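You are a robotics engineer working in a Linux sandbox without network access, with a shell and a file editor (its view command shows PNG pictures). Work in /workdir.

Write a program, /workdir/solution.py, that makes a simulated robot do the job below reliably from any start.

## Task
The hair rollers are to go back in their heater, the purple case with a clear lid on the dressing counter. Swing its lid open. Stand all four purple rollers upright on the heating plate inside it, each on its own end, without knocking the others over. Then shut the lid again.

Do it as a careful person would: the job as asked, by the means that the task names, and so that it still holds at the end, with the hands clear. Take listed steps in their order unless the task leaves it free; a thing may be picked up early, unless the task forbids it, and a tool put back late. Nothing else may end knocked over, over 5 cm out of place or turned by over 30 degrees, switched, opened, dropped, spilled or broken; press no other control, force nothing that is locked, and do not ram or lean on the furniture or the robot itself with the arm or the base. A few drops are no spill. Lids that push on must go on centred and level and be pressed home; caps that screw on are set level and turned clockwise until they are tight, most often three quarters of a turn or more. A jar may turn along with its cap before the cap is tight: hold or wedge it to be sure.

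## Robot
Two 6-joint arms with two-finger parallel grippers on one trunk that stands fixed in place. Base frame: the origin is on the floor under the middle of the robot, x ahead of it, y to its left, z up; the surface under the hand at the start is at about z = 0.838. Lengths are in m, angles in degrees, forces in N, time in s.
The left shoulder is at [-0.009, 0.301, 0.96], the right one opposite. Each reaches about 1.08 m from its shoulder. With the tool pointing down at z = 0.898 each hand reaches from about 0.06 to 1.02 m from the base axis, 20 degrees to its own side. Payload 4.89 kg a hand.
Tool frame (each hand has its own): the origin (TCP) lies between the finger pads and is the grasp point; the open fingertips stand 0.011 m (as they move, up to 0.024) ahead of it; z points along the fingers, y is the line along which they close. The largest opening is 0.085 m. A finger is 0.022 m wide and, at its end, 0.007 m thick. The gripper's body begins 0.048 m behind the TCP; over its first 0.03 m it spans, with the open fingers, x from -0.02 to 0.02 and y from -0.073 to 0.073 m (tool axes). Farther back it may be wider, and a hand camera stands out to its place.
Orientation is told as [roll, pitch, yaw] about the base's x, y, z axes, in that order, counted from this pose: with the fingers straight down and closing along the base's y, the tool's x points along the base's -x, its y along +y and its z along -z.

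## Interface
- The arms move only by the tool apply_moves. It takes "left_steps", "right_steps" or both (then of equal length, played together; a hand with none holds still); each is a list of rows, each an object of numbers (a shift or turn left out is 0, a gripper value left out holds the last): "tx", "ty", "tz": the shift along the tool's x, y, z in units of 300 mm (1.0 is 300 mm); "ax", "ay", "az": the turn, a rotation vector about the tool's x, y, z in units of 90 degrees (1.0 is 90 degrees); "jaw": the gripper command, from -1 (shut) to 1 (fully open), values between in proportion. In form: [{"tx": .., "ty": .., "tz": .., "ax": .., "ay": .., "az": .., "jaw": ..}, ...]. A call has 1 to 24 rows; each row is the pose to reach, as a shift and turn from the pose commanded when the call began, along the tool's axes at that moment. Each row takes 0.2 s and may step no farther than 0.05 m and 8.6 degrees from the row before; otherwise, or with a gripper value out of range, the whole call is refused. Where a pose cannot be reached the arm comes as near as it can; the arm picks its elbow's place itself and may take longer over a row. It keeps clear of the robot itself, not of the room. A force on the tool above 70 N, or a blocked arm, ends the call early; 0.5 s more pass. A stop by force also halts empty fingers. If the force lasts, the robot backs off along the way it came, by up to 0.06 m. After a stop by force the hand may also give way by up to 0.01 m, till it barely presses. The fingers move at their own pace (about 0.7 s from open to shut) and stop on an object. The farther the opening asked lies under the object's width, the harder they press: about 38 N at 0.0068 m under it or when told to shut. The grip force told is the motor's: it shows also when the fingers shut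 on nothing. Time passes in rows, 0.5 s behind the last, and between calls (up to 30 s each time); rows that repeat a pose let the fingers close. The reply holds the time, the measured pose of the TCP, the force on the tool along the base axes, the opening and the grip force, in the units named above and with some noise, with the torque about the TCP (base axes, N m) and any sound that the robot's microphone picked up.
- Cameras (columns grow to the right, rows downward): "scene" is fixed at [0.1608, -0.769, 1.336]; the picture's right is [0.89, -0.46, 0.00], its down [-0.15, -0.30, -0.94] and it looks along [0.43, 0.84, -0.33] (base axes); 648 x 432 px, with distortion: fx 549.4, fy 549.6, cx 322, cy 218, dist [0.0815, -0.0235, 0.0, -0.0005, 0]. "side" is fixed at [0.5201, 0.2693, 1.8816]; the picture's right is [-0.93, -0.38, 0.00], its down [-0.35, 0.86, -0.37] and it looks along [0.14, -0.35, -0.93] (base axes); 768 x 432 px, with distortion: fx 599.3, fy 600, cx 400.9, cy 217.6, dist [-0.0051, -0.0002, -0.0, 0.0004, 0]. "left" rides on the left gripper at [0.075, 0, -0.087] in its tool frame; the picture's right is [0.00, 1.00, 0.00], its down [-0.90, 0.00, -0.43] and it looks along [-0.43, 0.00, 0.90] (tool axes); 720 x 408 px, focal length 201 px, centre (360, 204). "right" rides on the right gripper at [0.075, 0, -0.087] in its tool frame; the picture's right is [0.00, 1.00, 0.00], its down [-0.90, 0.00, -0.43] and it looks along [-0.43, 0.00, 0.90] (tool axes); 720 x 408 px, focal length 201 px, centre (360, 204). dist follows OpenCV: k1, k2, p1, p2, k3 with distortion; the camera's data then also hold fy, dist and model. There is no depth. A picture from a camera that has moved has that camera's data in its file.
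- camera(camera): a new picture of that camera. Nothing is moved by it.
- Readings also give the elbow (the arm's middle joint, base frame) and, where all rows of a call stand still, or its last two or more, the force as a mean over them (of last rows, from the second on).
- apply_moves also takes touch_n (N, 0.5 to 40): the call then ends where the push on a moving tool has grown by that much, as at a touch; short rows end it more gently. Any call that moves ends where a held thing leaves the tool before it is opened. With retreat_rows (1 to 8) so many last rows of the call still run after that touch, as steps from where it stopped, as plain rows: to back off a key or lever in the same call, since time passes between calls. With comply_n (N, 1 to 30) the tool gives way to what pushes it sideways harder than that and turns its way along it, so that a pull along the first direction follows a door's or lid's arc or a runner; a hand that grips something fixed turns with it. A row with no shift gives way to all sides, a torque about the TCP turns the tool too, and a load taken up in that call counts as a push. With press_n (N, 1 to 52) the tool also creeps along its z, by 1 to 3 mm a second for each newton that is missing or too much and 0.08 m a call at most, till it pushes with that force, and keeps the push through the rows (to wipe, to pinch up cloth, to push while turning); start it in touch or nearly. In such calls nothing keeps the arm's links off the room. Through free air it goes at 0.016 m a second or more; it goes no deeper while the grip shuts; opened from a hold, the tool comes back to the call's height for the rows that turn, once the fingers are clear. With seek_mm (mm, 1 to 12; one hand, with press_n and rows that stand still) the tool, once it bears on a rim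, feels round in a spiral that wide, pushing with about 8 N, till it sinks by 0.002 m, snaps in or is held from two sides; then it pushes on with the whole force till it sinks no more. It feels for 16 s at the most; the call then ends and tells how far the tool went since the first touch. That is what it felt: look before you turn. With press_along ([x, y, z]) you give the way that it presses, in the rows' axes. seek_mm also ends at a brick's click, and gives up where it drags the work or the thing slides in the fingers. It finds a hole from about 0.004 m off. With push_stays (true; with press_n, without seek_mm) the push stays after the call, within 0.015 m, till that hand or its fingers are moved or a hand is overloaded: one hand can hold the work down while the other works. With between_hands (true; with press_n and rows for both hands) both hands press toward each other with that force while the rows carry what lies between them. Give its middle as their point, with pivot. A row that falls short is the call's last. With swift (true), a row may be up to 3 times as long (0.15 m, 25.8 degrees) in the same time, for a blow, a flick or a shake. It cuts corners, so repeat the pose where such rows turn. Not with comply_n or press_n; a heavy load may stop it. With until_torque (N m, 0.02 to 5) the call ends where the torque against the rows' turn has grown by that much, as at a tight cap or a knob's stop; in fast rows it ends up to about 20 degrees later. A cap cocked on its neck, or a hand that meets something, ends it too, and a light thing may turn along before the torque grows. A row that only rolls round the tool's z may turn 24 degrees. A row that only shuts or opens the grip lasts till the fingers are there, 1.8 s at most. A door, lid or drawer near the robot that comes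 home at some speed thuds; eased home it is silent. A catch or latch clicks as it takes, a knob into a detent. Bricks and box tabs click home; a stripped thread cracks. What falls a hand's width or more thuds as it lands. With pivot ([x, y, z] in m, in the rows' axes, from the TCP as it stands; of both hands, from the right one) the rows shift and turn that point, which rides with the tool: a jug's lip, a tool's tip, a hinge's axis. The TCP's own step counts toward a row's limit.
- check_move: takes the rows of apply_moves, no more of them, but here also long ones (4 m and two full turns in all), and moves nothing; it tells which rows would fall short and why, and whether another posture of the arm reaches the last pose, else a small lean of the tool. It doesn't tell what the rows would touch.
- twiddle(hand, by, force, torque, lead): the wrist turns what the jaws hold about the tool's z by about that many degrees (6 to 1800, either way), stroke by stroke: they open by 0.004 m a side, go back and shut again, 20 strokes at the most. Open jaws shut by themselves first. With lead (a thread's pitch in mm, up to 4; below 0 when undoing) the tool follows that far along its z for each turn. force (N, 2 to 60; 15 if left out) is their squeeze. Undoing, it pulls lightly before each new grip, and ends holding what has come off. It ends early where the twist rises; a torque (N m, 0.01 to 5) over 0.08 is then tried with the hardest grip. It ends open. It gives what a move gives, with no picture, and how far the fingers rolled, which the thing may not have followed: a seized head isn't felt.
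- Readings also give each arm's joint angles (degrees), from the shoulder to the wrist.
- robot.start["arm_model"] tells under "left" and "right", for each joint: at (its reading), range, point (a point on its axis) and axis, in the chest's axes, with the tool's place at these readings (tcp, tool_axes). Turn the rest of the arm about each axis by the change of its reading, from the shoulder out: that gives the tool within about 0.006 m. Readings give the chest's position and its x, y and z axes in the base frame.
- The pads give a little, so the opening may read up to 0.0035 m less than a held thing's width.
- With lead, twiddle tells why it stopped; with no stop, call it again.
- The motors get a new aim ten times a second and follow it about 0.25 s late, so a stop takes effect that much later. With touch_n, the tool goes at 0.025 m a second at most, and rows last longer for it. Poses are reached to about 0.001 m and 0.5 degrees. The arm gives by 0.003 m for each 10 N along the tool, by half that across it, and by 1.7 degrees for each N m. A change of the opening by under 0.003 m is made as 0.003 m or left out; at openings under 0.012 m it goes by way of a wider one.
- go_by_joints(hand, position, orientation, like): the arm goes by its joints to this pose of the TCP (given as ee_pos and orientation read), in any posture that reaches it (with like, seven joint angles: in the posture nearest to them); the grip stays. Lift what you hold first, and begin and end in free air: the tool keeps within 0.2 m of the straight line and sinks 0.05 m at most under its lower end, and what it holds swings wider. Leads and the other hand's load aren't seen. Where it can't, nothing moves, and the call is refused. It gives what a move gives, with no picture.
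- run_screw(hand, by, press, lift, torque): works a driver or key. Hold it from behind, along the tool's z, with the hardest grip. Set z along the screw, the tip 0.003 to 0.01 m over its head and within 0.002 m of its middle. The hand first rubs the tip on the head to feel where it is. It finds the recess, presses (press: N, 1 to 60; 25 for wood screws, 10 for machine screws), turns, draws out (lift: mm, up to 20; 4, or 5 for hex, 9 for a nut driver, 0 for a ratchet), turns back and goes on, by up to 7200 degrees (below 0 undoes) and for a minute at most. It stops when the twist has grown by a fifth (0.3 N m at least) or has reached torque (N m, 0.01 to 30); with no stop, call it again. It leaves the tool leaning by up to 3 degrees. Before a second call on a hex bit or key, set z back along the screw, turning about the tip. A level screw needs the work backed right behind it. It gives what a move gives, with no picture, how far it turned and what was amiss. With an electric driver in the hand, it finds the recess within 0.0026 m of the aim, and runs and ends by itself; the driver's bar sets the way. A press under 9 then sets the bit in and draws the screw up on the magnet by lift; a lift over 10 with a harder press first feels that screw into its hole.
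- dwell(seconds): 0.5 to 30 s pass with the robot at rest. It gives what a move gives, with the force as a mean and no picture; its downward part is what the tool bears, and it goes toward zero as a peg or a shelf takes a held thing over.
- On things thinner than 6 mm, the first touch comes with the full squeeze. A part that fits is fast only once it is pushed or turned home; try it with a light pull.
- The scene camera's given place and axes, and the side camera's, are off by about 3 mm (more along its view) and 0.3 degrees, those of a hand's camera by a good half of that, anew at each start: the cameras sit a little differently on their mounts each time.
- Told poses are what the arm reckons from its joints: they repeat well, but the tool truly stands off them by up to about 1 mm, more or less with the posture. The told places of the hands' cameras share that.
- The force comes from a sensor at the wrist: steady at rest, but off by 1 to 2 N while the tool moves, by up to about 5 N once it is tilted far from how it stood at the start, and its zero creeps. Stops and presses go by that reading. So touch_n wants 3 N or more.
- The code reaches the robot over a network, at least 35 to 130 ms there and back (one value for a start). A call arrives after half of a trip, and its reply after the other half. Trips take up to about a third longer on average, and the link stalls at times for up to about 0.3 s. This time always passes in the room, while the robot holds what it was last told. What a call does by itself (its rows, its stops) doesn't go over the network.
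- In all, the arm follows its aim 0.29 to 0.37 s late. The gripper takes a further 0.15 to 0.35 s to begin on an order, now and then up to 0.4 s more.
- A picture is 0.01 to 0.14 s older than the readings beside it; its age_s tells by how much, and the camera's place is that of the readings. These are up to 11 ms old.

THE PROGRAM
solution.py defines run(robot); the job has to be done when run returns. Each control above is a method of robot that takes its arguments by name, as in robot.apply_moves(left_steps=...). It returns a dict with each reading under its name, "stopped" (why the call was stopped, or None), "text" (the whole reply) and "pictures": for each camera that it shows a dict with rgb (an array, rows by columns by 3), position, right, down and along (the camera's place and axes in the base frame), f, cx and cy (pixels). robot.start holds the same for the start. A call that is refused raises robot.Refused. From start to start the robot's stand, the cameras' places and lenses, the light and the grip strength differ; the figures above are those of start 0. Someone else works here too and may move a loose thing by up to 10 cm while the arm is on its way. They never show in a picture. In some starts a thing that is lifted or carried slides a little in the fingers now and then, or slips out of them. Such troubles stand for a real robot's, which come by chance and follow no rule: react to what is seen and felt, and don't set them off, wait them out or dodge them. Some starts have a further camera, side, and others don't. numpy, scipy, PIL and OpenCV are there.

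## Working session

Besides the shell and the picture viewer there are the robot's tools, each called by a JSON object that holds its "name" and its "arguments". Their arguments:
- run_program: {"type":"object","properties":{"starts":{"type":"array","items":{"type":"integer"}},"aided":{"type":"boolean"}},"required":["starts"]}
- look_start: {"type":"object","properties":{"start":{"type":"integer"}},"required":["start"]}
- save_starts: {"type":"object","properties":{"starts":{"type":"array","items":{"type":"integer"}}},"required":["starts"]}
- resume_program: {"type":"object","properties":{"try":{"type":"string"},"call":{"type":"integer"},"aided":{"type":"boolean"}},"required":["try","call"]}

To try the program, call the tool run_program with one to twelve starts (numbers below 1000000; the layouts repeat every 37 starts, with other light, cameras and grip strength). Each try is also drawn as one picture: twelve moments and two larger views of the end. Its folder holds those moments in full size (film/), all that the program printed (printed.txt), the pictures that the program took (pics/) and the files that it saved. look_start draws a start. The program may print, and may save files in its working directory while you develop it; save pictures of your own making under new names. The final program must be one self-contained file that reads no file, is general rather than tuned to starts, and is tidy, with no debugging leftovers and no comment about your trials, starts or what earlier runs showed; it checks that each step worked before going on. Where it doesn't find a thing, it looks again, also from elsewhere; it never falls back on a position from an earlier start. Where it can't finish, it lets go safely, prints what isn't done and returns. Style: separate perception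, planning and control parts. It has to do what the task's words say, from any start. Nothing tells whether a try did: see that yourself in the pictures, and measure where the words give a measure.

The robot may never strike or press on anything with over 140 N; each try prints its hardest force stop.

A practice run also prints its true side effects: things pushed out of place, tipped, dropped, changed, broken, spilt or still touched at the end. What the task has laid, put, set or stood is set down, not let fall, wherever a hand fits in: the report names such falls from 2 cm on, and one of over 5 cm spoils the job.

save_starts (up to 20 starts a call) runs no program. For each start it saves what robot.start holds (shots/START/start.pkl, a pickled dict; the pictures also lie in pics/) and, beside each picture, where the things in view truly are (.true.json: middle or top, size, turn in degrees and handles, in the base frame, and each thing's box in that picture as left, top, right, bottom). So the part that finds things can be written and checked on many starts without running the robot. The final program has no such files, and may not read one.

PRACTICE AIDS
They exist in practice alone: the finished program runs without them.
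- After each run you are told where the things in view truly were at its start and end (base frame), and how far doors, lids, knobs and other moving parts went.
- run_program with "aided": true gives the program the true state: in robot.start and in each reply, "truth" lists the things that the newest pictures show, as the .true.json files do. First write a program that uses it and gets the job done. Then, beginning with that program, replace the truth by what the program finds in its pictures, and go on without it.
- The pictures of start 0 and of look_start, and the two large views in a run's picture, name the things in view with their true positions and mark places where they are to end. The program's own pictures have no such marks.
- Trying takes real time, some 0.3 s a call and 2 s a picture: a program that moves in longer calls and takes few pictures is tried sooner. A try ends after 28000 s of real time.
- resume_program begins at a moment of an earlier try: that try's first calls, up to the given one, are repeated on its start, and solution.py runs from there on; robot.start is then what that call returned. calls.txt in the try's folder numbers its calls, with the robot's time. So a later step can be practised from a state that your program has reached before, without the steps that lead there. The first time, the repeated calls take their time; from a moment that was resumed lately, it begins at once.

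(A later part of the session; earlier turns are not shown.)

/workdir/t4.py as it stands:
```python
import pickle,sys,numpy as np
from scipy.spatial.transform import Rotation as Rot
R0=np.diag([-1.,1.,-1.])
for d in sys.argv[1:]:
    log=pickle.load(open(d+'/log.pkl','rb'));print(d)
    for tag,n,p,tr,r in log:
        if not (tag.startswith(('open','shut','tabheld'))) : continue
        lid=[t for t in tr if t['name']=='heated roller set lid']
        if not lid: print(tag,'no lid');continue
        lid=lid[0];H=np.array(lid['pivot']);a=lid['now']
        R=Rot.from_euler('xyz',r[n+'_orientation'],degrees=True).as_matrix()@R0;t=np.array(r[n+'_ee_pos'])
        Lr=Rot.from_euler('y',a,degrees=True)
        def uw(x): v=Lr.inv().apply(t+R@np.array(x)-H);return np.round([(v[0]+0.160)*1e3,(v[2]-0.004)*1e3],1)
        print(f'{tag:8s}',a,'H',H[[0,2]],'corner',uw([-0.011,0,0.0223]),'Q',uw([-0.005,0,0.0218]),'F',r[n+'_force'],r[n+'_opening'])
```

{"name": "run_program", "arguments": {"starts": [6,7,8,9,10,11,12,13], "aided": true}}

```text
start 6: the program ran to its end; ended at 128 s after 114 calls; force stops 0; side effects: none; picture: runs/006_start6/film.png
truly, at the start (base frame, m): heated roller set lid middle [0.849, -0.02, 0.952], turned to -0.0 degrees (shut 0.0, open 105.0); heated roller middle [0.515, 0.131, 0.87], turned -90.0 degrees; roller set's heating plate top [0.85, -0.02, 0.873], turned -90.0 degrees; heated roller middle [0.515, 0.031, 0.87], turned -90.0 degrees; heated roller middle [0.515, -0.069, 0.87], turned -90.0 degrees; heated roller middle [0.455, -0.149, 0.87], turned -90.0 degrees; steamer nozzle middle [0.746, -0.3, 1.003], turned to -0.0 degrees (shut 0.0, open 30.0); silver bangle middle [0.63, -0.12, 0.842], turned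 -90.0 degrees
truly, at the end (base frame, m): heated roller set lid middle [0.849, -0.021, 0.952], turned to -0.0 degrees (shut 0.0, open 105.0); heated roller middle [0.827, -0.046, 0.905], turned -90.0 degrees; roller set's heating plate top [0.85, -0.021, 0.873], turned -90.0 degrees; heated roller middle [0.875, 0.0, 0.905], turned -90.0 degrees; heated roller middle [0.874, -0.092, 0.905], turned -90.0 degrees; heated roller middle [0.827, 0.046, 0.905], turned -104.0 degrees; silver bangle middle [0.63, -0.12, 0.842], turned -90.0 degrees; heated roller set switch middle [0.776, -0.096, 0.873], turned to -0.0 degrees (shut 0.0, open 14.0); make-up brush middle [0.674, 0.115, 0.849], turned -90.0 degrees; steamer nozzle middle [0.746, -0.3, 1.003], turned to -0.0 degrees (shut 0.0, open 30.0); dental retainer middle [0.691, -0.186, 0.844], turned -70.0 degrees; UV steriliser start button middle [0.594, 0.2, 0.868], slid to -0.0 (shut 0.0, open 0.002); heated roller set middle [0.85, -0.021, 0.875], turned -90.0 degrees; UV steriliser lid middle [0.649, 0.27, 0.905], turned to -0.0 degrees (shut 0.0, open 105.0); facial steamer power button middle [0.77, -0.3, 0.928], slid to -0.0 (shut 0.0, open 0.002); UV steriliser middle [0.65, 0.27, 0.868], turned -90.0 degrees
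truly, parts that move: heated roller set lid turns from 0 (shut) to 105 (open) degrees: -0 at the start, -0 to 100.1 on the way, -0 at the end; steamer nozzle turns from 0 (shut) to 30 (open) degrees: -0 at the start, -0 to -0 on the way, -0 at the end; UV steriliser lid turns from 0 (shut) to 105 (open) degrees: -0 at the start, -0 to -0 on the way, -0 at the end; UV steriliser start button slides from 0 (shut) to 2 (open) mm: -0 at the start, -0 to -0 on the way, -0 at the end; ultrasonic cleaner lid turns from 0 (shut) to 105 (open) degrees: -0 at the start, -0 to -0 on the way, -0 at the end; ultrasonic cleaner start button slides from 0 (shut) to 2 (open) mm: -0 at the start, -0 to -0 on the way, -0 at the end; heated roller set switch turns from 0 (shut) to 14 (open) degrees: -0 at the start, -0 to -0 on the way, -0 at the end; facial steamer power button slides from 0 (shut) to 2 (open) mm: -0 at the start, -0 to -0 on the way, -0 at the end
SLID 30 [ 0.001 -0.001 -0.002] 1 0.03 [0.5114, 0.1296, 0.9863] None
SLID 31 [ 0.001 -0.001 -0.002] 0 0.03 [0.8243, -0.0442, 0.9846] None
SLID 39 [-0.001 -0.001 -0.002] 0 0.0288 [0.8248, 0.0477, 0.9844] None
SLID 40 [ 0.    -0.001 -0.002] 0 0.0288 [0.8249, 0.0473, 0.9395] None
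lid 100.1

start 7: the program ran to its end; ended at 128 s after 114 calls; force stops 0; side effects: none; picture: runs/006_start7/film.png
truly, at the start (base frame, m): heated roller set lid middle [0.799, -0.02, 0.952], turned to -0.0 degrees (shut 0.0, open 105.0); heated roller middle [0.465, 0.131, 0.87], turned -90.0 degrees; roller set's heating plate top [0.8, -0.02, 0.873], turned -90.0 degrees; heated roller middle [0.465, 0.031, 0.87], turned -90.0 degrees; heated roller middle [0.465, -0.069, 0.87], turned -90.0 degrees; heated roller middle [0.405, -0.149, 0.87], turned -90.0 degrees
truly, at the end (base frame, m): heated roller set lid middle [0.799, -0.02, 0.952], turned to -0.0 degrees (shut 0.0, open 105.0); heated roller middle [0.776, -0.043, 0.905], turned -89.0 degrees; roller set's heating plate top [0.8, -0.02, 0.873], turned -90.0 degrees; heated roller middle [0.824, 0.003, 0.905], turned -89.0 degrees; heated roller middle [0.825, -0.089, 0.905], turned -90.0 degrees; heated roller middle [0.777, 0.05, 0.905], turned -89.0 degrees; heated roller set switch middle [0.726, -0.095, 0.873], turned to -0.0 degrees (shut 0.0, open 14.0); silver bangle middle [0.58, -0.12, 0.842], turned -90.0 degrees; make-up brush middle [0.624, 0.115, 0.849], turned -90.0 degrees; heated roller set middle [0.8, -0.02, 0.875], turned -90.0 degrees; steamer nozzle middle [0.696, -0.3, 1.003], turned to -0.0 degrees (shut 0.0, open 30.0); dental retainer middle [0.641, -0.186, 0.844], turned -70.0 degrees; UV steriliser lid middle [0.599, 0.27, 0.905], turned to -0.0 degrees (shut 0.0, open 105.0); UV steriliser start button middle [0.543, 0.2, 0.868], slid to -0.0 (shut 0.0, open 0.002); foot cream tube middle [0.914, 0.038, 1.319], turned -91.0 degrees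; facial steamer power button middle [0.721, -0.3, 0.928], slid to -0.0 (shut 0.0, open 0.002)
truly, parts that move: heated roller set lid turns from 0 (shut) to 105 (open) degrees: -0 at the start, -0 to 99.8 on the way, -0 at the end; UV steriliser lid turns from 0 (shut) to 105 (open) degrees: -0 at the start, -0 to -0 on the way, -0 at the end; UV steriliser start button slides from 0 (shut) to 2 (open) mm: -0 at the start, -0 to -0 on the way, -0 at the end; ultrasonic cleaner lid turns from 0 (shut) to 105 (open) degrees: -0 at the start, -0 to -0 on the way, -0 at the end; ultrasonic cleaner start button slides from 0 (shut) to 2 (open) mm: -0 at the start, -0 to -0 on the way, -0 at the end; heated roller set switch turns from 0 (shut) to 14 (open) degrees: -0 at the start, -0 to -0 on the way, -0 at the end; steamer nozzle turns from 0 (shut) to 30 (open) degrees: -0 at the start, -0 to -0 on the way, -0 at the end; facial steamer power button slides from 0 (shut) to 2 (open) mm: -0 at the start, -0 to -0 on the way, -0 at the end
SLID 31 [ 0.     0.    -0.002] 0 0.0299 [0.7741, -0.043, 0.9847] None
lid 99.8

start 8: the program ran to its end; ended at 124 s after 114 calls; force stops 0; side effects: none; picture: runs/006_start8/film.png
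truly, at the start (base frame, m): heated roller set lid middle [0.849, -0.07, 0.952], turned to -0.0 degrees (shut 0.0, open 105.0); heated roller middle [0.515, 0.081, 0.87], turned -90.0 degrees; roller set's heating plate top [0.85, -0.07, 0.873], turned -90.0 degrees; heated roller middle [0.515, -0.019, 0.87], turned -90.0 degrees; heated roller middle [0.515, -0.119, 0.87], turned -90.0 degrees; heated roller middle [0.455, -0.199, 0.87], turned -90.0 degrees; steamer nozzle middle [0.746, -0.35, 1.003], turned to -0.0 degrees (shut 0.0, open 30.0)
truly, at the end (base frame, m): heated roller set lid middle [0.849, -0.07, 0.952], turned to -0.0 degrees (shut 0.0, open 105.0); heated roller middle [0.826, -0.093, 0.905], turned -90.0 degrees; roller set's heating plate top [0.85, -0.07, 0.873], turned -90.0 degrees; heated roller middle [0.874, -0.046, 0.905], turned -91.0 degrees; heated roller middle [0.874, -0.139, 0.905], turned -90.0 degrees; heated roller middle [0.826, -0.001, 0.905], turned -90.0 degrees; silver bangle middle [0.63, -0.17, 0.842], turned -90.0 degrees; heated roller set switch middle [0.776, -0.145, 0.873], turned to -0.0 degrees (shut 0.0, open 14.0); make-up brush middle [0.674, 0.065, 0.849], turned -90.0 degrees; steamer nozzle middle [0.746, -0.35, 1.003], turned to -0.0 degrees (shut 0.0, open 30.0); dental retainer middle [0.691, -0.236, 0.844], turned -70.0 degrees; UV steriliser start button middle [0.594, 0.15, 0.868], slid to -0.0 (shut 0.0, open 0.002); heated roller set middle [0.85, -0.07, 0.875], turned -90.0 degrees; UV steriliser lid middle [0.649, 0.22, 0.905], turned to -0.0 degrees (shut 0.0, open 105.0); facial steamer power button middle [0.77, -0.35, 0.928], slid to -0.0 (shut 0.0, open 0.002); UV steriliser middle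 [0.65, 0.22, 0.868], turned -90.0 degrees
truly, parts that move: heated roller set lid turns from 0 (shut) to 105 (open) degrees: -0 at the start, -0 to 99.8 on the way, -0 at the end; steamer nozzle turns from 0 (shut) to 30 (open) degrees: -0 at the start, -0 to -0 on the way, -0 at the end; UV steriliser lid turns from 0 (shut) to 105 (open) degrees: -0 at the start, -0 to -0 on the way, -0 at the end; UV steriliser start button slides from 0 (shut) to 2 (open) mm: -0 at the start, -0 to -0 on the way, -0 at the end; ultrasonic cleaner lid turns from 0 (shut) to 105 (open) degrees: -0 at the start, -0 to -0 on the way, -0 at the end; ultrasonic cleaner start button slides from 0 (shut) to 2 (open) mm: -0 at the start, -0 to -0 on the way, -0 at the end; heated roller set switch turns from 0 (shut) to 14 (open) degrees: -0 at the start, -0 to -0 on the way, -0 at the end; facial steamer power button slides from 0 (shut) to 2 (open) mm: -0 at the start, -0 to -0 on the way, -0 at the end
lid 99.7

start 9: the program ran to its end; ended at 134 s after 114 calls; force stops 0; side effects: none; picture: runs/006_start9/film.png
truly, at the start (base frame, m): heated roller set lid middle [0.849, 0.03, 0.952], turned to -0.0 degrees (shut 0.0, open 105.0); heated roller middle [0.515, 0.181, 0.87], turned -90.0 degrees; roller set's heating plate top [0.85, 0.03, 0.873], turned -90.0 degrees; heated roller middle [0.515, 0.081, 0.87], turned -90.0 degrees; heated roller middle [0.515, -0.019, 0.87], turned -90.0 degrees; heated roller middle [0.455, -0.099, 0.87], turned -90.0 degrees; UV steriliser lid middle [0.649, 0.32, 0.905], turned to -0.0 degrees (shut 0.0, open 105.0); UV steriliser start button middle [0.594, 0.25, 0.868], slid to -0.0 (shut 0.0, open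 0.002); UV steriliser middle [0.65, 0.32, 0.868], turned -90.0 degrees; make-up brush middle [0.674, 0.165, 0.849], turned -90.0 degrees; ultrasonic cleaner lid middle [0.839, 0.34, 0.96], turned to -0.0 degrees (shut 0.0, open 105.0); ultrasonic cleaner start button middle [0.764, 0.315, 0.881], slid to -0.0 (shut 0.0, open 0.002)
truly, at the end (base frame, m): heated roller set lid middle [0.848, 0.032, 0.952], turned to -0.0 degrees (shut 0.0, open 105.0); heated roller middle [0.825, 0.01, 0.905], turned -90.0 degrees; roller set's heating plate top [0.849, 0.032, 0.873], turned -90.0 degrees; heated roller middle [0.873, 0.056, 0.905], turned -90.0 degrees; heated roller middle [0.872, -0.036, 0.905], turned -90.0 degrees; heated roller middle [0.825, 0.102, 0.905], turned -90.0 degrees; silver bangle middle [0.63, -0.07, 0.842], turned -90.0 degrees; heated roller set switch middle [0.774, -0.043, 0.873], turned to -0.0 degrees (shut 0.0, open 14.0); make-up brush middle [0.674, 0.165, 0.849], turned -90.0 degrees; steamer nozzle middle [0.746, -0.25, 1.003], turned to -0.0 degrees (shut 0.0, open 30.0); dental retainer middle [0.691, -0.136, 0.844], turned -70.0 degrees; UV steriliser start button middle [0.594, 0.25, 0.868], slid to -0.0 (shut 0.0, open 0.002); heated roller set middle [0.849, 0.032, 0.875], turned -90.0 degrees; UV steriliser lid middle [0.649, 0.32, 0.905], turned to -0.0 degrees (shut 0.0, open 105.0); facial steamer power button middle [0.77, -0.25, 0.928], slid to -0.0 (shut 0.0, open 0.002); wax pot's bail middle [0.625, -0.48, 0.899], turned to -0.0 degrees (shut 0.0, open 180.0)
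truly, parts that move: heated roller set lid turns from 0 (shut) to 105 (open) degrees: -0 at the start, -0 to 100.5 on the way, -0 at the end; UV steriliser lid turns from 0 (shut) to 105 (open) degrees: -0 at the start, -0 to -0 on the way, -0 at the end; UV steriliser start button slides from 0 (shut) to 2 (open) mm: -0 at the start, -0 to -0 on the way, -0 at the end; ultrasonic cleaner lid turns from 0 (shut) to 105 (open) degrees: -0 at the start, -0 to -0 on the way, -0 at the end; ultrasonic cleaner start button slides from 0 (shut) to 2 (open) mm: -0 at the start, -0 to -0 on the way, -0 at the end; steamer nozzle turns from 0 (shut) to 30 (open) degrees: -0 at the start, -0 to -0 on the way, -0 at the end; wax pot's bail turns from 0 (shut) to 180 (open) degrees: -0 at the start, -0 to -0 on the way, -0 at the end; facial steamer power button slides from 0 (shut) to 2 (open) mm: -0 at the start, -0 to -0 on the way, -0 at the end
SLID 30 [0.    0.001 0.002] 0 0.03 [0.5118, 0.1825, 0.9835] None
lid 100.5

start 10: the program ran to its end; ended at 127 s after 114 calls; force stops 0; side effects: none; picture: runs/006_start10/film.png
truly, at the start (base frame, m): heated roller set lid middle [0.849, -0.02, 0.952], turned to -0.0 degrees (shut 0.0, open 105.0); heated roller middle [0.515, 0.131, 0.87], turned -90.0 degrees; roller set's heating plate top [0.85, -0.02, 0.873], turned -90.0 degrees; heated roller middle [0.515, 0.031, 0.87], turned -90.0 degrees; heated roller middle [0.515, -0.069, 0.87], turned -90.0 degrees; heated roller middle [0.455, -0.149, 0.87], turned -90.0 degrees; steamer nozzle middle [0.746, -0.3, 1.003], turned to -0.0 degrees (shut 0.0, open 30.0); facial steamer power button middle [0.77, -0.3, 0.928], slid to -0.0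 (shut 0.0, open 0.002); silver bangle middle [0.63, -0.12, 0.842], turned -90.0 degrees; wax pot's bail middle [0.625, -0.53, 0.899], turned to -0.0 degrees (shut 0.0, open 180.0); dental retainer middle [0.691, -0.186, 0.844], turned -70.0 degrees; spectacles middle [0.68, -0.4, 0.848], turned -90.0 degrees
truly, at the end (base frame, m): heated roller set lid middle [0.849, -0.02, 0.952], turned to -0.0 degrees (shut 0.0, open 105.0); heated roller middle [0.827, -0.043, 0.905], turned -90.0 degrees; roller set's heating plate top [0.85, -0.02, 0.873], turned -90.0 degrees; heated roller middle [0.874, 0.003, 0.905], turned -90.0 degrees; heated roller middle [0.873, -0.089, 0.905], turned -90.0 degrees; heated roller middle [0.825, 0.05, 0.905], turned -91.0 degrees; silver bangle middle [0.63, -0.12, 0.842], turned -90.0 degrees; heated roller set switch middle [0.776, -0.095, 0.873], turned to -0.0 degrees (shut 0.0, open 14.0); make-up brush middle [0.674, 0.115, 0.849], turned -90.0 degrees; steamer nozzle middle [0.746, -0.3, 1.003], turned to -0.0 degrees (shut 0.0, open 30.0); dental retainer middle [0.691, -0.186, 0.844], turned -70.0 degrees; UV steriliser start button middle [0.594, 0.2, 0.868], slid to -0.0 (shut 0.0, open 0.002); heated roller set middle [0.85, -0.02, 0.875], turned -90.0 degrees; UV steriliser lid middle [0.649, 0.27, 0.905], turned to -0.0 degrees (shut 0.0, open 105.0); facial steamer power button middle [0.77, -0.3, 0.928], slid to -0.0 (shut 0.0, open 0.002); foot cream tube middle [0.964, 0.038, 1.319], turned -91.0 degrees
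truly, parts that move: heated roller set lid turns from 0 (shut) to 105 (open) degrees: -0 at the start, -0 to 100 on the way, -0 at the end; steamer nozzle turns from 0 (shut) to 30 (open) degrees: -0 at the start, -0 to -0 on the way, -0 at the end; facial steamer power button slides from 0 (shut) to 2 (open) mm: -0 at the start, -0 to -0 on the way, -0 at the end; wax pot's bail turns from 0 (shut) to 180 (open) degrees: -0 at the start, -0 to -0 on the way, -0 at the end; UV steriliser lid turns from 0 (shut) to 105 (open) degrees: -0 at the start, -0 to -0 on the way, -0 at the end; UV steriliser start button slides from 0 (shut) to 2 (open) mm: -0 at the start, -0 to -0 on the way, -0 at the end; ultrasonic cleaner lid turns from 0 (shut) to 105 (open) degrees: -0 at the start, -0 to -0 on the way, -0 at the end; ultrasonic cleaner start button slides from 0 (shut) to 2 (open) mm: -0 at the start, -0 to -0 on the way, -0 at the end
lid 100.0

start 11: the program ran to its end; ended at 125 s after 114 calls; force stops 0; side effects: none; picture: runs/006_start11/film.png
truly, at the start (base frame, m): heated roller set lid middle [0.799, -0.02, 0.952], turned to -0.0 degrees (shut 0.0, open 105.0); heated roller middle [0.465, 0.131, 0.87], turned -90.0 degrees; roller set's heating plate top [0.8, -0.02, 0.873], turned -90.0 degrees; heated roller middle [0.465, 0.031, 0.87], turned -90.0 degrees; heated roller middle [0.465, -0.069, 0.87], turned -90.0 degrees; heated roller middle [0.405, -0.149, 0.87], turned -90.0 degrees
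truly, at the end (base frame, m): heated roller set lid middle [0.799, -0.02, 0.952], turned to -0.0 degrees (shut 0.0, open 105.0); heated roller middle [0.775, -0.043, 0.905], turned -90.0 degrees; roller set's heating plate top [0.8, -0.02, 0.873], turned -90.0 degrees; heated roller middle [0.823, 0.003, 0.905], turned -90.0 degrees; heated roller middle [0.825, -0.089, 0.905], turned -90.0 degrees; heated roller middle [0.776, 0.048, 0.905], turned -90.0 degrees; heated roller set switch middle [0.726, -0.095, 0.873], turned to -0.0 degrees (shut 0.0, open 14.0); silver bangle middle [0.58, -0.12, 0.842], turned -90.0 degrees; make-up brush middle [0.624, 0.115, 0.849], turned -90.0 degrees; heated roller set middle [0.8, -0.02, 0.875], turned -90.0 degrees; steamer nozzle middle [0.696, -0.3, 1.003], turned to -0.0 degrees (shut 0.0, open 30.0); dental retainer middle [0.641, -0.186, 0.844], turned -70.0 degrees; UV steriliser lid middle [0.599, 0.27, 0.905], turned to -0.0 degrees (shut 0.0, open 105.0); UV steriliser start button middle [0.543, 0.2, 0.868], slid to -0.0 (shut 0.0, open 0.002); foot cream tube middle [0.914, 0.038, 1.319], turned -91.0 degrees; facial steamer power button middle [0.721, -0.3, 0.928], slid to -0.0 (shut 0.0, open 0.002)
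truly, parts that move: heated roller set lid turns from 0 (shut) to 105 (open) degrees: -0 at the start, -0 to 100.5 on the way, -0 at the end; UV steriliser lid turns from 0 (shut) to 105 (open) degrees: -0 at the start, -0 to -0 on the way, -0 at the end; UV steriliser start button slides from 0 (shut) to 2 (open) mm: -0 at the start, -0 to -0 on the way, -0 at the end; ultrasonic cleaner lid turns from 0 (shut) to 105 (open) degrees: -0 at the start, -0 to -0 on the way, -0 at the end; ultrasonic cleaner start button slides from 0 (shut) to 2 (open) mm: -0 at the start, -0 to -0 on the way, -0 at the end; heated roller set switch turns from 0 (shut) to 14 (open) degrees: -0 at the start, -0 to -0 on the way, -0 at the end; steamer nozzle turns from 0 (shut) to 30 (open) degrees: -0 at the start, -0 to -0 on the way, -0 at the end; facial steamer power button slides from 0 (shut) to 2 (open) mm: -0 at the start, -0 to -0 on the way, -0 at the end
lid 100.5

start 12: the program ran to its end; ended at 132 s after 114 calls; force stops 0; side effects: none; picture: runs/006_start12/film.png
truly, at the start (base frame, m): heated roller set lid middle [0.849, -0.07, 0.952], turned to -0.0 degrees (shut 0.0, open 105.0); heated roller middle [0.515, 0.081, 0.87], turned -90.0 degrees; roller set's heating plate top [0.85, -0.07, 0.873], turned -90.0 degrees; heated roller middle [0.515, -0.019, 0.87], turned -90.0 degrees; heated roller middle [0.515, -0.119, 0.87], turned -90.0 degrees; heated roller middle [0.455, -0.199, 0.87], turned -90.0 degrees; UV steriliser start button middle [0.593, 0.15, 0.868], slid to -0.0 (shut 0.0, open 0.002); UV steriliser lid middle [0.649, 0.22, 0.905], turned to -0.0 degrees (shut 0.0, open 105.0); UV steriliser middle [0.65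, 0.22, 0.868], turned -90.0 degrees; make-up brush middle [0.674, 0.065, 0.849], turned -90.0 degrees; steamer nozzle middle [0.746, -0.35, 1.003], turned to -0.0 degrees (shut 0.0, open 30.0); ultrasonic cleaner start button middle [0.764, 0.215, 0.881], slid to -0.0 (shut 0.0, open 0.002); silver bangle middle [0.63, -0.17, 0.842], turned -90.0 degrees
truly, at the end (base frame, m): heated roller set lid middle [0.849, -0.07, 0.952], turned to -0.0 degrees (shut 0.0, open 105.0); heated roller middle [0.825, -0.093, 0.905], turned -90.0 degrees; roller set's heating plate top [0.85, -0.07, 0.873], turned -90.0 degrees; heated roller middle [0.874, -0.048, 0.905], turned -90.0 degrees; heated roller middle [0.873, -0.139, 0.905], turned -95.0 degrees; heated roller middle [0.826, -0.001, 0.905], turned -91.0 degrees; silver bangle middle [0.63, -0.17, 0.842], turned -90.0 degrees; heated roller set switch middle [0.775, -0.145, 0.873], turned to -0.0 degrees (shut 0.0, open 14.0); make-up brush middle [0.674, 0.065, 0.849], turned -90.0 degrees; steamer nozzle middle [0.746, -0.35, 1.003], turned to -0.0 degrees (shut 0.0, open 30.0); dental retainer middle [0.691, -0.236, 0.844], turned -70.0 degrees; UV steriliser start button middle [0.593, 0.15, 0.868], slid to -0.0 (shut 0.0, open 0.002); heated roller set middle [0.85, -0.07, 0.875], turned -90.0 degrees; UV steriliser lid middle [0.649, 0.22, 0.905], turned to -0.0 degrees (shut 0.0, open 105.0); facial steamer power button middle [0.771, -0.35, 0.928], slid to -0.0 (shut 0.0, open 0.002); foot cream tube middle [0.964, -0.012, 1.319], turned -91.0 degrees
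truly, parts that move: heated roller set lid turns from 0 (shut) to 105 (open) degrees: -0 at the start, -0 to 99.3 on the way, -0 at the end; UV steriliser start button slides from 0 (shut) to 2 (open) mm: -0 at the start, -0 to -0 on the way, -0 at the end; UV steriliser lid turns from 0 (shut) to 105 (open) degrees: -0 at the start, -0 to -0 on the way, -0 at the end; steamer nozzle turns from 0 (shut) to 30 (open) degrees: -0 at the start, -0 to -0 on the way, -0 at the end; ultrasonic cleaner start button slides from 0 (shut) to 2 (open) mm: -0 at the start, -0 to -0 on the way, -0 at the end; ultrasonic cleaner lid turns from 0 (shut) to 105 (open) degrees: -0 at the start, -0 to -0 on the way, -0 at the end; heated roller set switch turns from 0 (shut) to 14 (open) degrees: -0 at the start, -0 to -0 on the way, -0 at the end; facial steamer power button slides from 0 (shut) to 2 (open) mm: -0 at the start, -0 to -0 on the way, -0 at the end
lid 99.3

start 13: the program ran to its end; ended at 131 s after 114 calls; force stops 0; side effects: none; picture: runs/006_start13/film.png
truly, at the start (base frame, m): heated roller set lid middle [0.849, 0.03, 0.952], turned to -0.0 degrees (shut 0.0, open 105.0); heated roller middle [0.515, 0.181, 0.87], turned -90.0 degrees; roller set's heating plate top [0.85, 0.03, 0.873], turned -90.0 degrees; heated roller middle [0.515, 0.081, 0.87], turned -90.0 degrees; heated roller middle [0.515, -0.019, 0.87], turned -90.0 degrees; heated roller middle [0.455, -0.099, 0.87], turned -90.0 degrees; UV steriliser lid middle [0.649, 0.32, 0.905], turned to -0.0 degrees (shut 0.0, open 105.0); UV steriliser start button middle [0.593, 0.25, 0.868], slid to -0.0 (shut 0.0, open 0.002); UV steriliser middle [0.65, 0.32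, 0.868], turned -90.0 degrees; steamer nozzle middle [0.746, -0.25, 1.003], turned to -0.0 degrees (shut 0.0, open 30.0); ultrasonic cleaner start button middle [0.764, 0.315, 0.881], slid to -0.0 (shut 0.0, open 0.002); make-up brush middle [0.674, 0.165, 0.849], turned -90.0 degrees; ultrasonic cleaner lid middle [0.839, 0.34, 0.96], turned to -0.0 degrees (shut 0.0, open 105.0); silver bangle middle [0.63, -0.07, 0.842], turned -90.0 degrees; facial steamer power button middle [0.771, -0.25, 0.928], slid to -0.0 (shut 0.0, open 0.002)
truly, at the end (base frame, m): heated roller set lid middle [0.851, 0.03, 0.956], turned to 3.4 degrees (shut 0.0, open 105.0); heated roller middle [0.826, 0.007, 0.905], turned -90.0 degrees; roller set's heating plate top [0.85, 0.03, 0.873], turned -90.0 degrees; heated roller middle [0.874, 0.053, 0.905], turned -90.0 degrees; heated roller middle [0.875, -0.039, 0.905], turned -90.0 degrees; heated roller middle [0.826, 0.099, 0.905], turned -90.0 degrees; silver bangle middle [0.63, -0.07, 0.842], turned -90.0 degrees; heated roller set switch middle [0.776, -0.045, 0.873], turned to -0.0 degrees (shut 0.0, open 14.0); make-up brush middle [0.674, 0.165, 0.849], turned -90.0 degrees; steamer nozzle middle [0.746, -0.25, 1.003], turned to -0.0 degrees (shut 0.0, open 30.0); dental retainer middle [0.691, -0.136, 0.844], turned -70.0 degrees; UV steriliser start button middle [0.593, 0.25, 0.868], slid to -0.0 (shut 0.0, open 0.002); heated roller set middle [0.85, 0.03, 0.875], turned -90.0 degrees; UV steriliser lid middle [0.649, 0.32, 0.905], turned to -0.0 degrees (shut 0.0, open 105.0); facial steamer power button middle [0.771, -0.25, 0.928], slid to -0.0 (shut 0.0, open 0.002); wax pot's bail middle [0.625, -0.48, 0.899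], turned to -0.0 degrees (shut 0.0, open 180.0)
truly, parts that move: heated roller set lid turns from 0 (shut) to 105 (open) degrees: -0 at the start, -0 to 99.6 on the way, 3.4 at the end; UV steriliser lid turns from 0 (shut) to 105 (open) degrees: -0 at the start, -0 to -0 on the way, -0 at the end; UV steriliser start button slides from 0 (shut) to 2 (open) mm: -0 at the start, -0 to -0 on the way, -0 at the end; steamer nozzle turns from 0 (shut) to 30 (open) degrees: -0 at the start, -0 to -0 on the way, -0 at the end; ultrasonic cleaner start button slides from 0 (shut) to 2 (open) mm: -0 at the start, -0 to -0 on the way, -0 at the end; ultrasonic cleaner lid turns from 0 (shut) to 105 (open) degrees: -0 at the start, -0 to -0 on the way, -0 at the end; facial steamer power button slides from 0 (shut) to 2 (open) mm: -0 at the start, -0 to -0 on the way, -0 at the end; wax pot's bail turns from 0 (shut) to 180 (open) degrees: -0 at the start, -0 to -0 on the way, -0 at the end
lid 99.6
```

```bash
cd /workdir; tail -16 runs/006_start13/trace.txt | grep -v '^  ' | sed 's/J \[[^]]*\]//' | cut -c1-220; python3 t4.py runs/006_start13 runs/006_start9 runs/006_start6; grep -h -o "\['[^]]*\]" runs/006*/trace.txt | sort | uniq -c
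```

```text
left t 112.3 [0.8573, 0.0301, 1.0971] [0.0, -35.2, 0.0] F [-0.4, 0.4, -0.1] T [-0.08, -0.11, -0.03] op 0.0605 0.1  STOP None [] [99.6]
left t 114.4 [0.937, 0.0299, 1.0768] [-0.1, -35.1, 0.0] F [-0.7, -0.1, 0.1] T [0.0, -0.11, 0.02] op 0.0605 0.0  STOP None [] [99.6]
left t 116.5 [0.9373, 0.0301, 1.0768] [0.0, -35.2, 0.0] F [-1.0, 0.2, 0.9] T [-0.04, 0.0, 0.2] op 0.04 39.8  STOP None [] [99.6]
left t 120.4 [0.8117, 0.0301, 1.0464] [0.0, -40.3, 0.0] F [-1.4, 0.5, 3.0] T [0.0, -0.06, 0.26] op 0.04 39.4  STOP None [] [50.7]
left t 124.0 [0.752, 0.03, 0.9376] [0.0, -44.5, 0.0] F [-3.6, -0.3, 1.8] T [-0.14, -0.06, 0.0] op 0.04 39.6  STOP None [] [3.8]
left t 125.2 [0.7517, 0.0301, 0.9369] [0.0, -44.3, -0.1] F [-3.1, -0.7, 0.9] T [0.38, -0.05, 0.39] op 0.04 39.7  STOP stopped in row 2 (left hand): the force on the tool changed by as much as was asked; the commanded pos
left t 127.0 [0.7517, 0.0301, 0.9368] [0.0, -44.4, -0.1] F [-0.5, 0.0, 0.5] T [0.01, -0.06, 0.01] op 0.0605 0.0  STOP None [] [3.4]
left t 128.3 [0.7254, 0.0301, 0.9655] [0.0, -44.4, -0.1] F [-0.2, 0.1, 0.0] T [-0.01, -0.07, -0.01] op 0.0605 0.0  STOP None [] [3.4]
left t 130.7 [0.6204, 0.0296, 1.1201] [0.1, -0.7, 0.1] F [0.2, -0.5, 0.1] T [0.04, 0.02, 0.02] op 0.0851 0.0  STOP None [] [3.4]
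runs/006_start13
tabheld  0.0 H [0.922 0.914] corner [14.6  3.5] Q [10.1 -0.4] F [-3.1, -0.4, 1.6] 0.04
open50   49.4 H [0.922 0.914] corner [9.9 8.3] Q [9.3 2.3] F [-1.6, -0.4, -1.1] 0.04
open100  99.3 H [0.922 0.914] corner [3.7 8.3] Q [7.6 3.7] F [-0.7, 1.3, 2.8] 0.04
opened   99.4 H [0.922 0.914] corner [ -2.9 -64.1] Q [  1.  -68.7] F [0.6, 0.0, -0.6] 0.0605
opentab  99.6 H [0.922 0.914] corner [ -1.7 -74.8] Q [  2.2 -79.4] F [-0.4, 0.4, -0.1] 0.0605
tabheld  99.6 H [0.922 0.914] corner [5.  7.5] Q [8.9 2.8] F [-1.0, 0.2, 0.9] 0.04
shut50   50.6 H [0.922 0.914] corner [9.8 6.2] Q [9.4 0.1] F [-1.4, 0.5, 3.0] 0.04
shut3    3.7 H [0.922 0.914] corner [12.8  1.9] Q [ 8.4 -2.2] F [-3.6, -0.3, 1.8] 0.04
shut     3.4 H [0.922 0.914] corner [12.5  1.9] Q [ 8.1 -2.2] F [-3.1, -0.7, 0.9] 0.04
runs/006_start9
tabheld  0.3 H [0.922 0.914] corner [14.1  2.6] Q [ 9.5 -1.3] F [0.8, 0.3, -1.1] 0.04
open50   50.5 H [0.922 0.914] corner [10.1  6.2] Q [9.7 0.2] F [1.4, 0.3, -2.6] 0.04
open100  100.2 H [0.922 0.914] corner [5.3 6.3] Q [9.3 1.8] F [-0.5, -1.3, -2.6] 0.04
opened   100.3 H [0.922 0.914] corner [ -1.4 -66.4] Q [  2.6 -71. ] F [0.9, -0.2, -1.1] 0.0603
opentab  100.5 H [0.922 0.914] corner [  0.3 -75.3] Q [  4.2 -79.8] F [0.8, 0.2, -0.9] 0.0607
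tabheld  100.5 H [0.923 0.914] corner [5.  6.4] Q [8.9 1.9] F [0.6, 0.8, 2.1] 0.04
shut50   49.8 H [0.922 0.914] corner [10.7  7.8] Q [10.2  1.8] F [2.6, -2.7, -2.1] 0.04
shut3    3.1 H [0.921 0.914] corner [15.   4.2] Q [10.6  0.1] F [0.5, 0.6, -0.5] 0.04
shut     -0.0 H [0.921 0.914] corner [15.4  3.8] Q [10.8 -0.1] F [1.3, 0.5, -0.9] 0.04
runs/006_start6
tabheld  0.0 H [0.922 0.914] corner [14.3  3.2] Q [ 9.8 -0.7] F [-1.1, 0.1, 0.1] 0.04
open50   50.1 H [0.922 0.914] corner [9.8 6.8] Q [9.3 0.8] F [-2.1, 3.9, -1.6] 0.04
open100  99.8 H [0.923 0.914] corner [5.2 6.4] Q [9.1 1.8] F [-1.0, 2.8, 2.0] 0.04
opened   99.9 H [0.923 0.914] corner [ -1.1 -65.5] Q [  2.8 -70. ] F [-0.1, 0.8, -0.6] 0.0604
opentab  100.1 H [0.923 0.914] corner [ -0.4 -76.1] Q [  3.5 -80.6] F [-0.6, 0.3, -0.4] 0.06
tabheld  99.8 H [0.924 0.914] corner [5.2 6.2] Q [9.1 1.6] F [-0.2, 0.2, -0.3] 0.04
shut50   50.2 H [0.923 0.914] corner [10.   6.3] Q [9.5 0.3] F [1.3, 3.3, -2.2] 0.04
shut3    3.4 H [0.922 0.914] corner [13.9  3. ] Q [ 9.5 -1.2] F [-2.4, 0.7, -0.2] 0.04
shut     -0.0 H [0.922 0.914] corner [14.1  2.6] Q [ 9.5 -1.3] F [-1.0, 0.5, 1.2] 0.04
```

```bash
cd /workdir; ls; ls runs; cat dev/lib0.py; cat dev/e3.py
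```

```text
__pycache__
crop.py
dev
geo.py
m.py
mont.py
pics
runs
shots
showlog.py
solution.py
start0
t1.py
t2.py
t3.py
t4.py
t5.py
tools_list.py
v
003_start0
004_start5
005_start1
005_start2
005_start3
005_start4
006_start10
006_start11
006_start12
006_start13
006_start6
006_start7
006_start8
006_start9
import numpy as np, cv2, pickle, time
from scipy.spatial.transform import Rotation as Rot, Slerp
R0=np.diag([-1.,1.,-1.])
def ori(pitch=0,yaw=0,roll=0):
    "pitch: fingers lean forward"
    return (Rot.from_euler('z',yaw,degrees=True)*Rot.from_euler('y',-pitch,degrees=True)*Rot.from_euler('x',roll,degrees=True)).as_matrix()@R0
class Arm:
    def __init__(s,robot,name,sh):
        s.r=robot;s.n=name;s.sh=sh;s.sync()
    def sync(s):
        s.p=np.array(s.sh['last'][s.n+'_ee_pos'])
        s.R=Rot.from_euler('xyz',s.sh['last'][s.n+'_orientation'],degrees=True).as_matrix()@R0
    def rows(s,poses,jaw=None):
        p,R=s.p,s.R;out=[]
        for q,Q in poses:
            t=R.T@(np.array(q)-p)/0.3;a=Rot.from_matrix(R.T@Q).as_rotvec(degrees=True)/90
            d=dict(zip(['tx','ty','tz','ax','ay','az'],map(float,[*t,*a])))
            if jaw is not None: d['jaw']=float(jaw/0.085*2-1)
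            out.append(d)
        return out
    def play(s,poses,jaw=None,quiet=False,**k):
        r=s.r.apply_moves(**{s.n+'_steps':s.rows(poses,jaw)},**k);s.sh['last']=r
        if r['stopped'] or 'comply_n' in k or 'press_n' in k: s.sync()
        else: s.p,s.R=np.array(poses[-1][0]),poses[-1][1]
        if not quiet: s.say(r)
        return r
    def say(s,r):
        n=s.n
        s.sh.setdefault('f',open('trace.txt','w') if 'f' not in s.sh else None)
        print(n,'t',r['clock'],r[n+'_ee_pos'],r[n+'_orientation'],'F',r[n+'_force'],'T',r[n+'_ft_torque'],'op',r[n+'_opening'],r[n+'_finger_force'],'J',r[n+'_joint angles'],'STOP',r['stopped'],[l for l in r['text'].split('\n') if 'sound' in l.lower()],[t['now'] for t in r.get('truth',[]) if t['name']=='heated roller set lid'] if isinstance(r.get('truth'),list) else '',file=s.sh['f'],flush=True)
    def go(s,q,Q=None,jaw=None,step=0.03,turn=6,**k):
        q=np.array(q,float)
        while True:
            p,R=s.p,s.R
            if Q is None: Q=R
            rv=Rot.from_matrix(R.T@Q).as_rotvec()
            n=max(1,int(np.ceil(max(np.linalg.norm(q-p)/step,np.degrees(np.linalg.norm(rv))/turn))))
            poses=[(p+(q-p)*i/n,R@Rot.from_rotvec(rv*i/n).as_matrix()) for i in range(1,n+1)]
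            r=s.play(poses[:24],jaw,**k)
            if n<=24 or r['stopped']: return r
    def grip(s,w):
        r=s.r.apply_moves(**{s.n+'_steps':[{'jaw':float(w/0.085*2-1)}]});s.sh['last']=r;s.say(r);return r
def run(robot):
    sh={'last':robot.start}
    L,R=Arm(robot,'left',sh),Arm(robot,'right',sh)
    T={'t':robot.start['truth']};log=[]
    def get(name): return [t for t in T['t'] if t['name']==name]
    H=np.array(get('heated roller set lid')[0]['pivot']);y=H[1]
    A,B=(R,L) if y<0 else (L,R);side=1 if A is R else -1
    def snap(n=None,tag=''):
        n=n or A.n
        r=robot.camera(camera=n);T['t']=r['truth']
        log.append((tag,n,r['pictures'][n],r['truth'],{k:v for k,v in sh['last'].items() if k not in('pictures','truth')}))
        print('   ',tag,n,'lid',[t['now'] for t in get('heated roller set lid')],[(t['centre'],t['yaw']) for t in get('heated roller set')],[(t['centre'],t['tilt']) for t in get('heated roller')],file=sh['f'],flush=True);return r
    B.go([0.5,y+side*0.36,1.22],ori(0,-side*30))
    A.go([0.62,y,1.12],ori(0));snap(tag='survey');snap(B.n,'survey')
    rollers=[np.array(t['centre']) for t in get('heated roller')]
    A.go([H[0]-0.14,y,1.05],ori(10));snap(tag='tabtop')
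    def at(a,u):
        ph=45-10*a/105;Q=ori(ph)
        K=H+Rot.from_euler('y',a,degrees=True).apply([-0.160+u-0.001*(a/100)**2,0,0.004+0.0025*a/100])
        return K-Q@np.array([-0.005,0,0.0218]),Q
    p,Q=at(0,0.010)
    A.go(p-0.1*Q[:,2],Q,jaw=0.06);snap(tag='tabfar')
    A.go(p-0.03*Q[:,2],Q,jaw=0.06);snap(tag='tabnear')
    A.go(p,Q,step=0.02)
    A.grip(0.0);snap(tag='tabheld')
    a=0
    for b in [50,100]:
        r=A.play([at(x,0.010) for x in list(np.arange(a,b,4)[1:])+[b,b,b]]);a=b
        snap(tag=f'open{b}')
        if r['stopped']: break
    A.grip(0.06)
    A.go(A.p+[-0.07,0,0.02]);snap(tag='opened')
    A.go([H[0]-0.14,y,1.06],ori(5),jaw=0.085);snap(tag='well')
    C=np.array(get("roller set's heating plate")[0]['top'])
    Q=ori(20)
    slots=[C+[dx,dy,0] for dx,dy in [(0.024,-0.069),(0.024,0.023),(-0.024,-0.023),(-0.024,0.069)]]
    rollers.sort(key=lambda c:-c[0]*3+abs(c[1]-y))
    for c,s in zip(rollers,slots):
        c0=c
        A.go([c[0]-0.02,c[1],1.0],Q,jaw=0.06);snap(tag='above')
        t=min(get('heated roller'),key=lambda t:np.linalg.norm(np.array(t['centre'])-c));c=np.array(t['centre'])
        if np.linalg.norm(c-c0)>0.003: print('MOVED above',c0,c,t['tilt'])
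        if t['tilt']>5: print('TIPPED');continue
        g=c+[0,0,0.012]-0.008*Q[:,2]
        A.go(g+[0,0,0.055],Q);snap(tag='pre')
        t=min(get('heated roller'),key=lambda t:np.linalg.norm(np.array(t['centre'])-c))
        if np.linalg.norm(np.array(t['centre'])-c)>0.003:
            print('MOVED pre',c,t['centre']);c=np.array(t['centre']);g=c+[0,0,0.012]-0.008*Q[:,2];A.go(g+[0,0,0.055],Q)
        A.go(g,Q,step=0.02);A.grip(0.0);snap(tag='held')
        d=s-[c[0],c[1],0.838]
        ok=True
        for w in [g+[0,0,0.095],np.r_[(g+d)[:2],g[2]+0.095],g+d+[0,0,0.015]]:
            r=A.go(w,Q,step=0.025);snap(tag='carry')
            t=min(get('heated roller'),key=lambda t:np.linalg.norm(np.array(t['centre'])-A.p));e=np.array(t['centre'])-np.array(r[A.n+'_ee_pos'])-(c-g)
            if np.linalg.norm(e)>0.002 or t['tilt']>1: print('SLID',len(log),np.round(e,3),t['tilt'],r[A.n+'_opening'],r[A.n+'_ee_pos'],r['stopped'])
            if r['stopped']: ok=False;break
        if not ok:
            robot.dwell(seconds=2);snap(tag='lost');print('LOST',[(t['centre'],t['tilt']) for t in get('heated roller')]);snap('scene','lost');snap(B.n,'lost');A.go(A.p+[0,0,0.06],jaw=0.085);snap(tag='lost');continue
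        A.go(g+d-[0,0,0.01],Q,step=0.003,touch_n=3.5);snap(tag='down')
        A.grip(0.045)
        A.go(A.p+[-0.01,0,0.08],step=0.02);snap(tag='placed')
    A.go([H[0]-0.14,y,1.06],ori(5),jaw=0.085);snap(tag='well');snap(B.n,'well');snap('scene','well')
    H=np.array(get('heated roller set lid')[0]['pivot'])
    a=get('heated roller set lid')[0]['now'];print('lid',a);p,Q=at(a,0.010)
    A.go(p+[-0.08,0,0.02],Q,jaw=0.06);snap(tag='opentab')
    A.go(p,Q,step=0.015);A.grip(0);snap(tag='tabheld')
    for b in [50,3]:
        r=A.play([at(x,0.010) for x in list(np.arange(a,b,-4)[1:])+[b,b,b]]);a=b
        snap(tag=f'shut{b}')
        if r['stopped']: break
    A.play([at(x,0.010) for x in np.arange(2,-4,-1)],touch_n=4);snap(tag='shut')
    A.grip(0.06)
    A.go(A.p-0.04*A.R[:,2]);snap(tag='tabnear')
    A.go([0.62,y,1.12],ori(0),jaw=0.085);snap(tag='end')
    pickle.dump(log,open('log.pkl','wb'))
```

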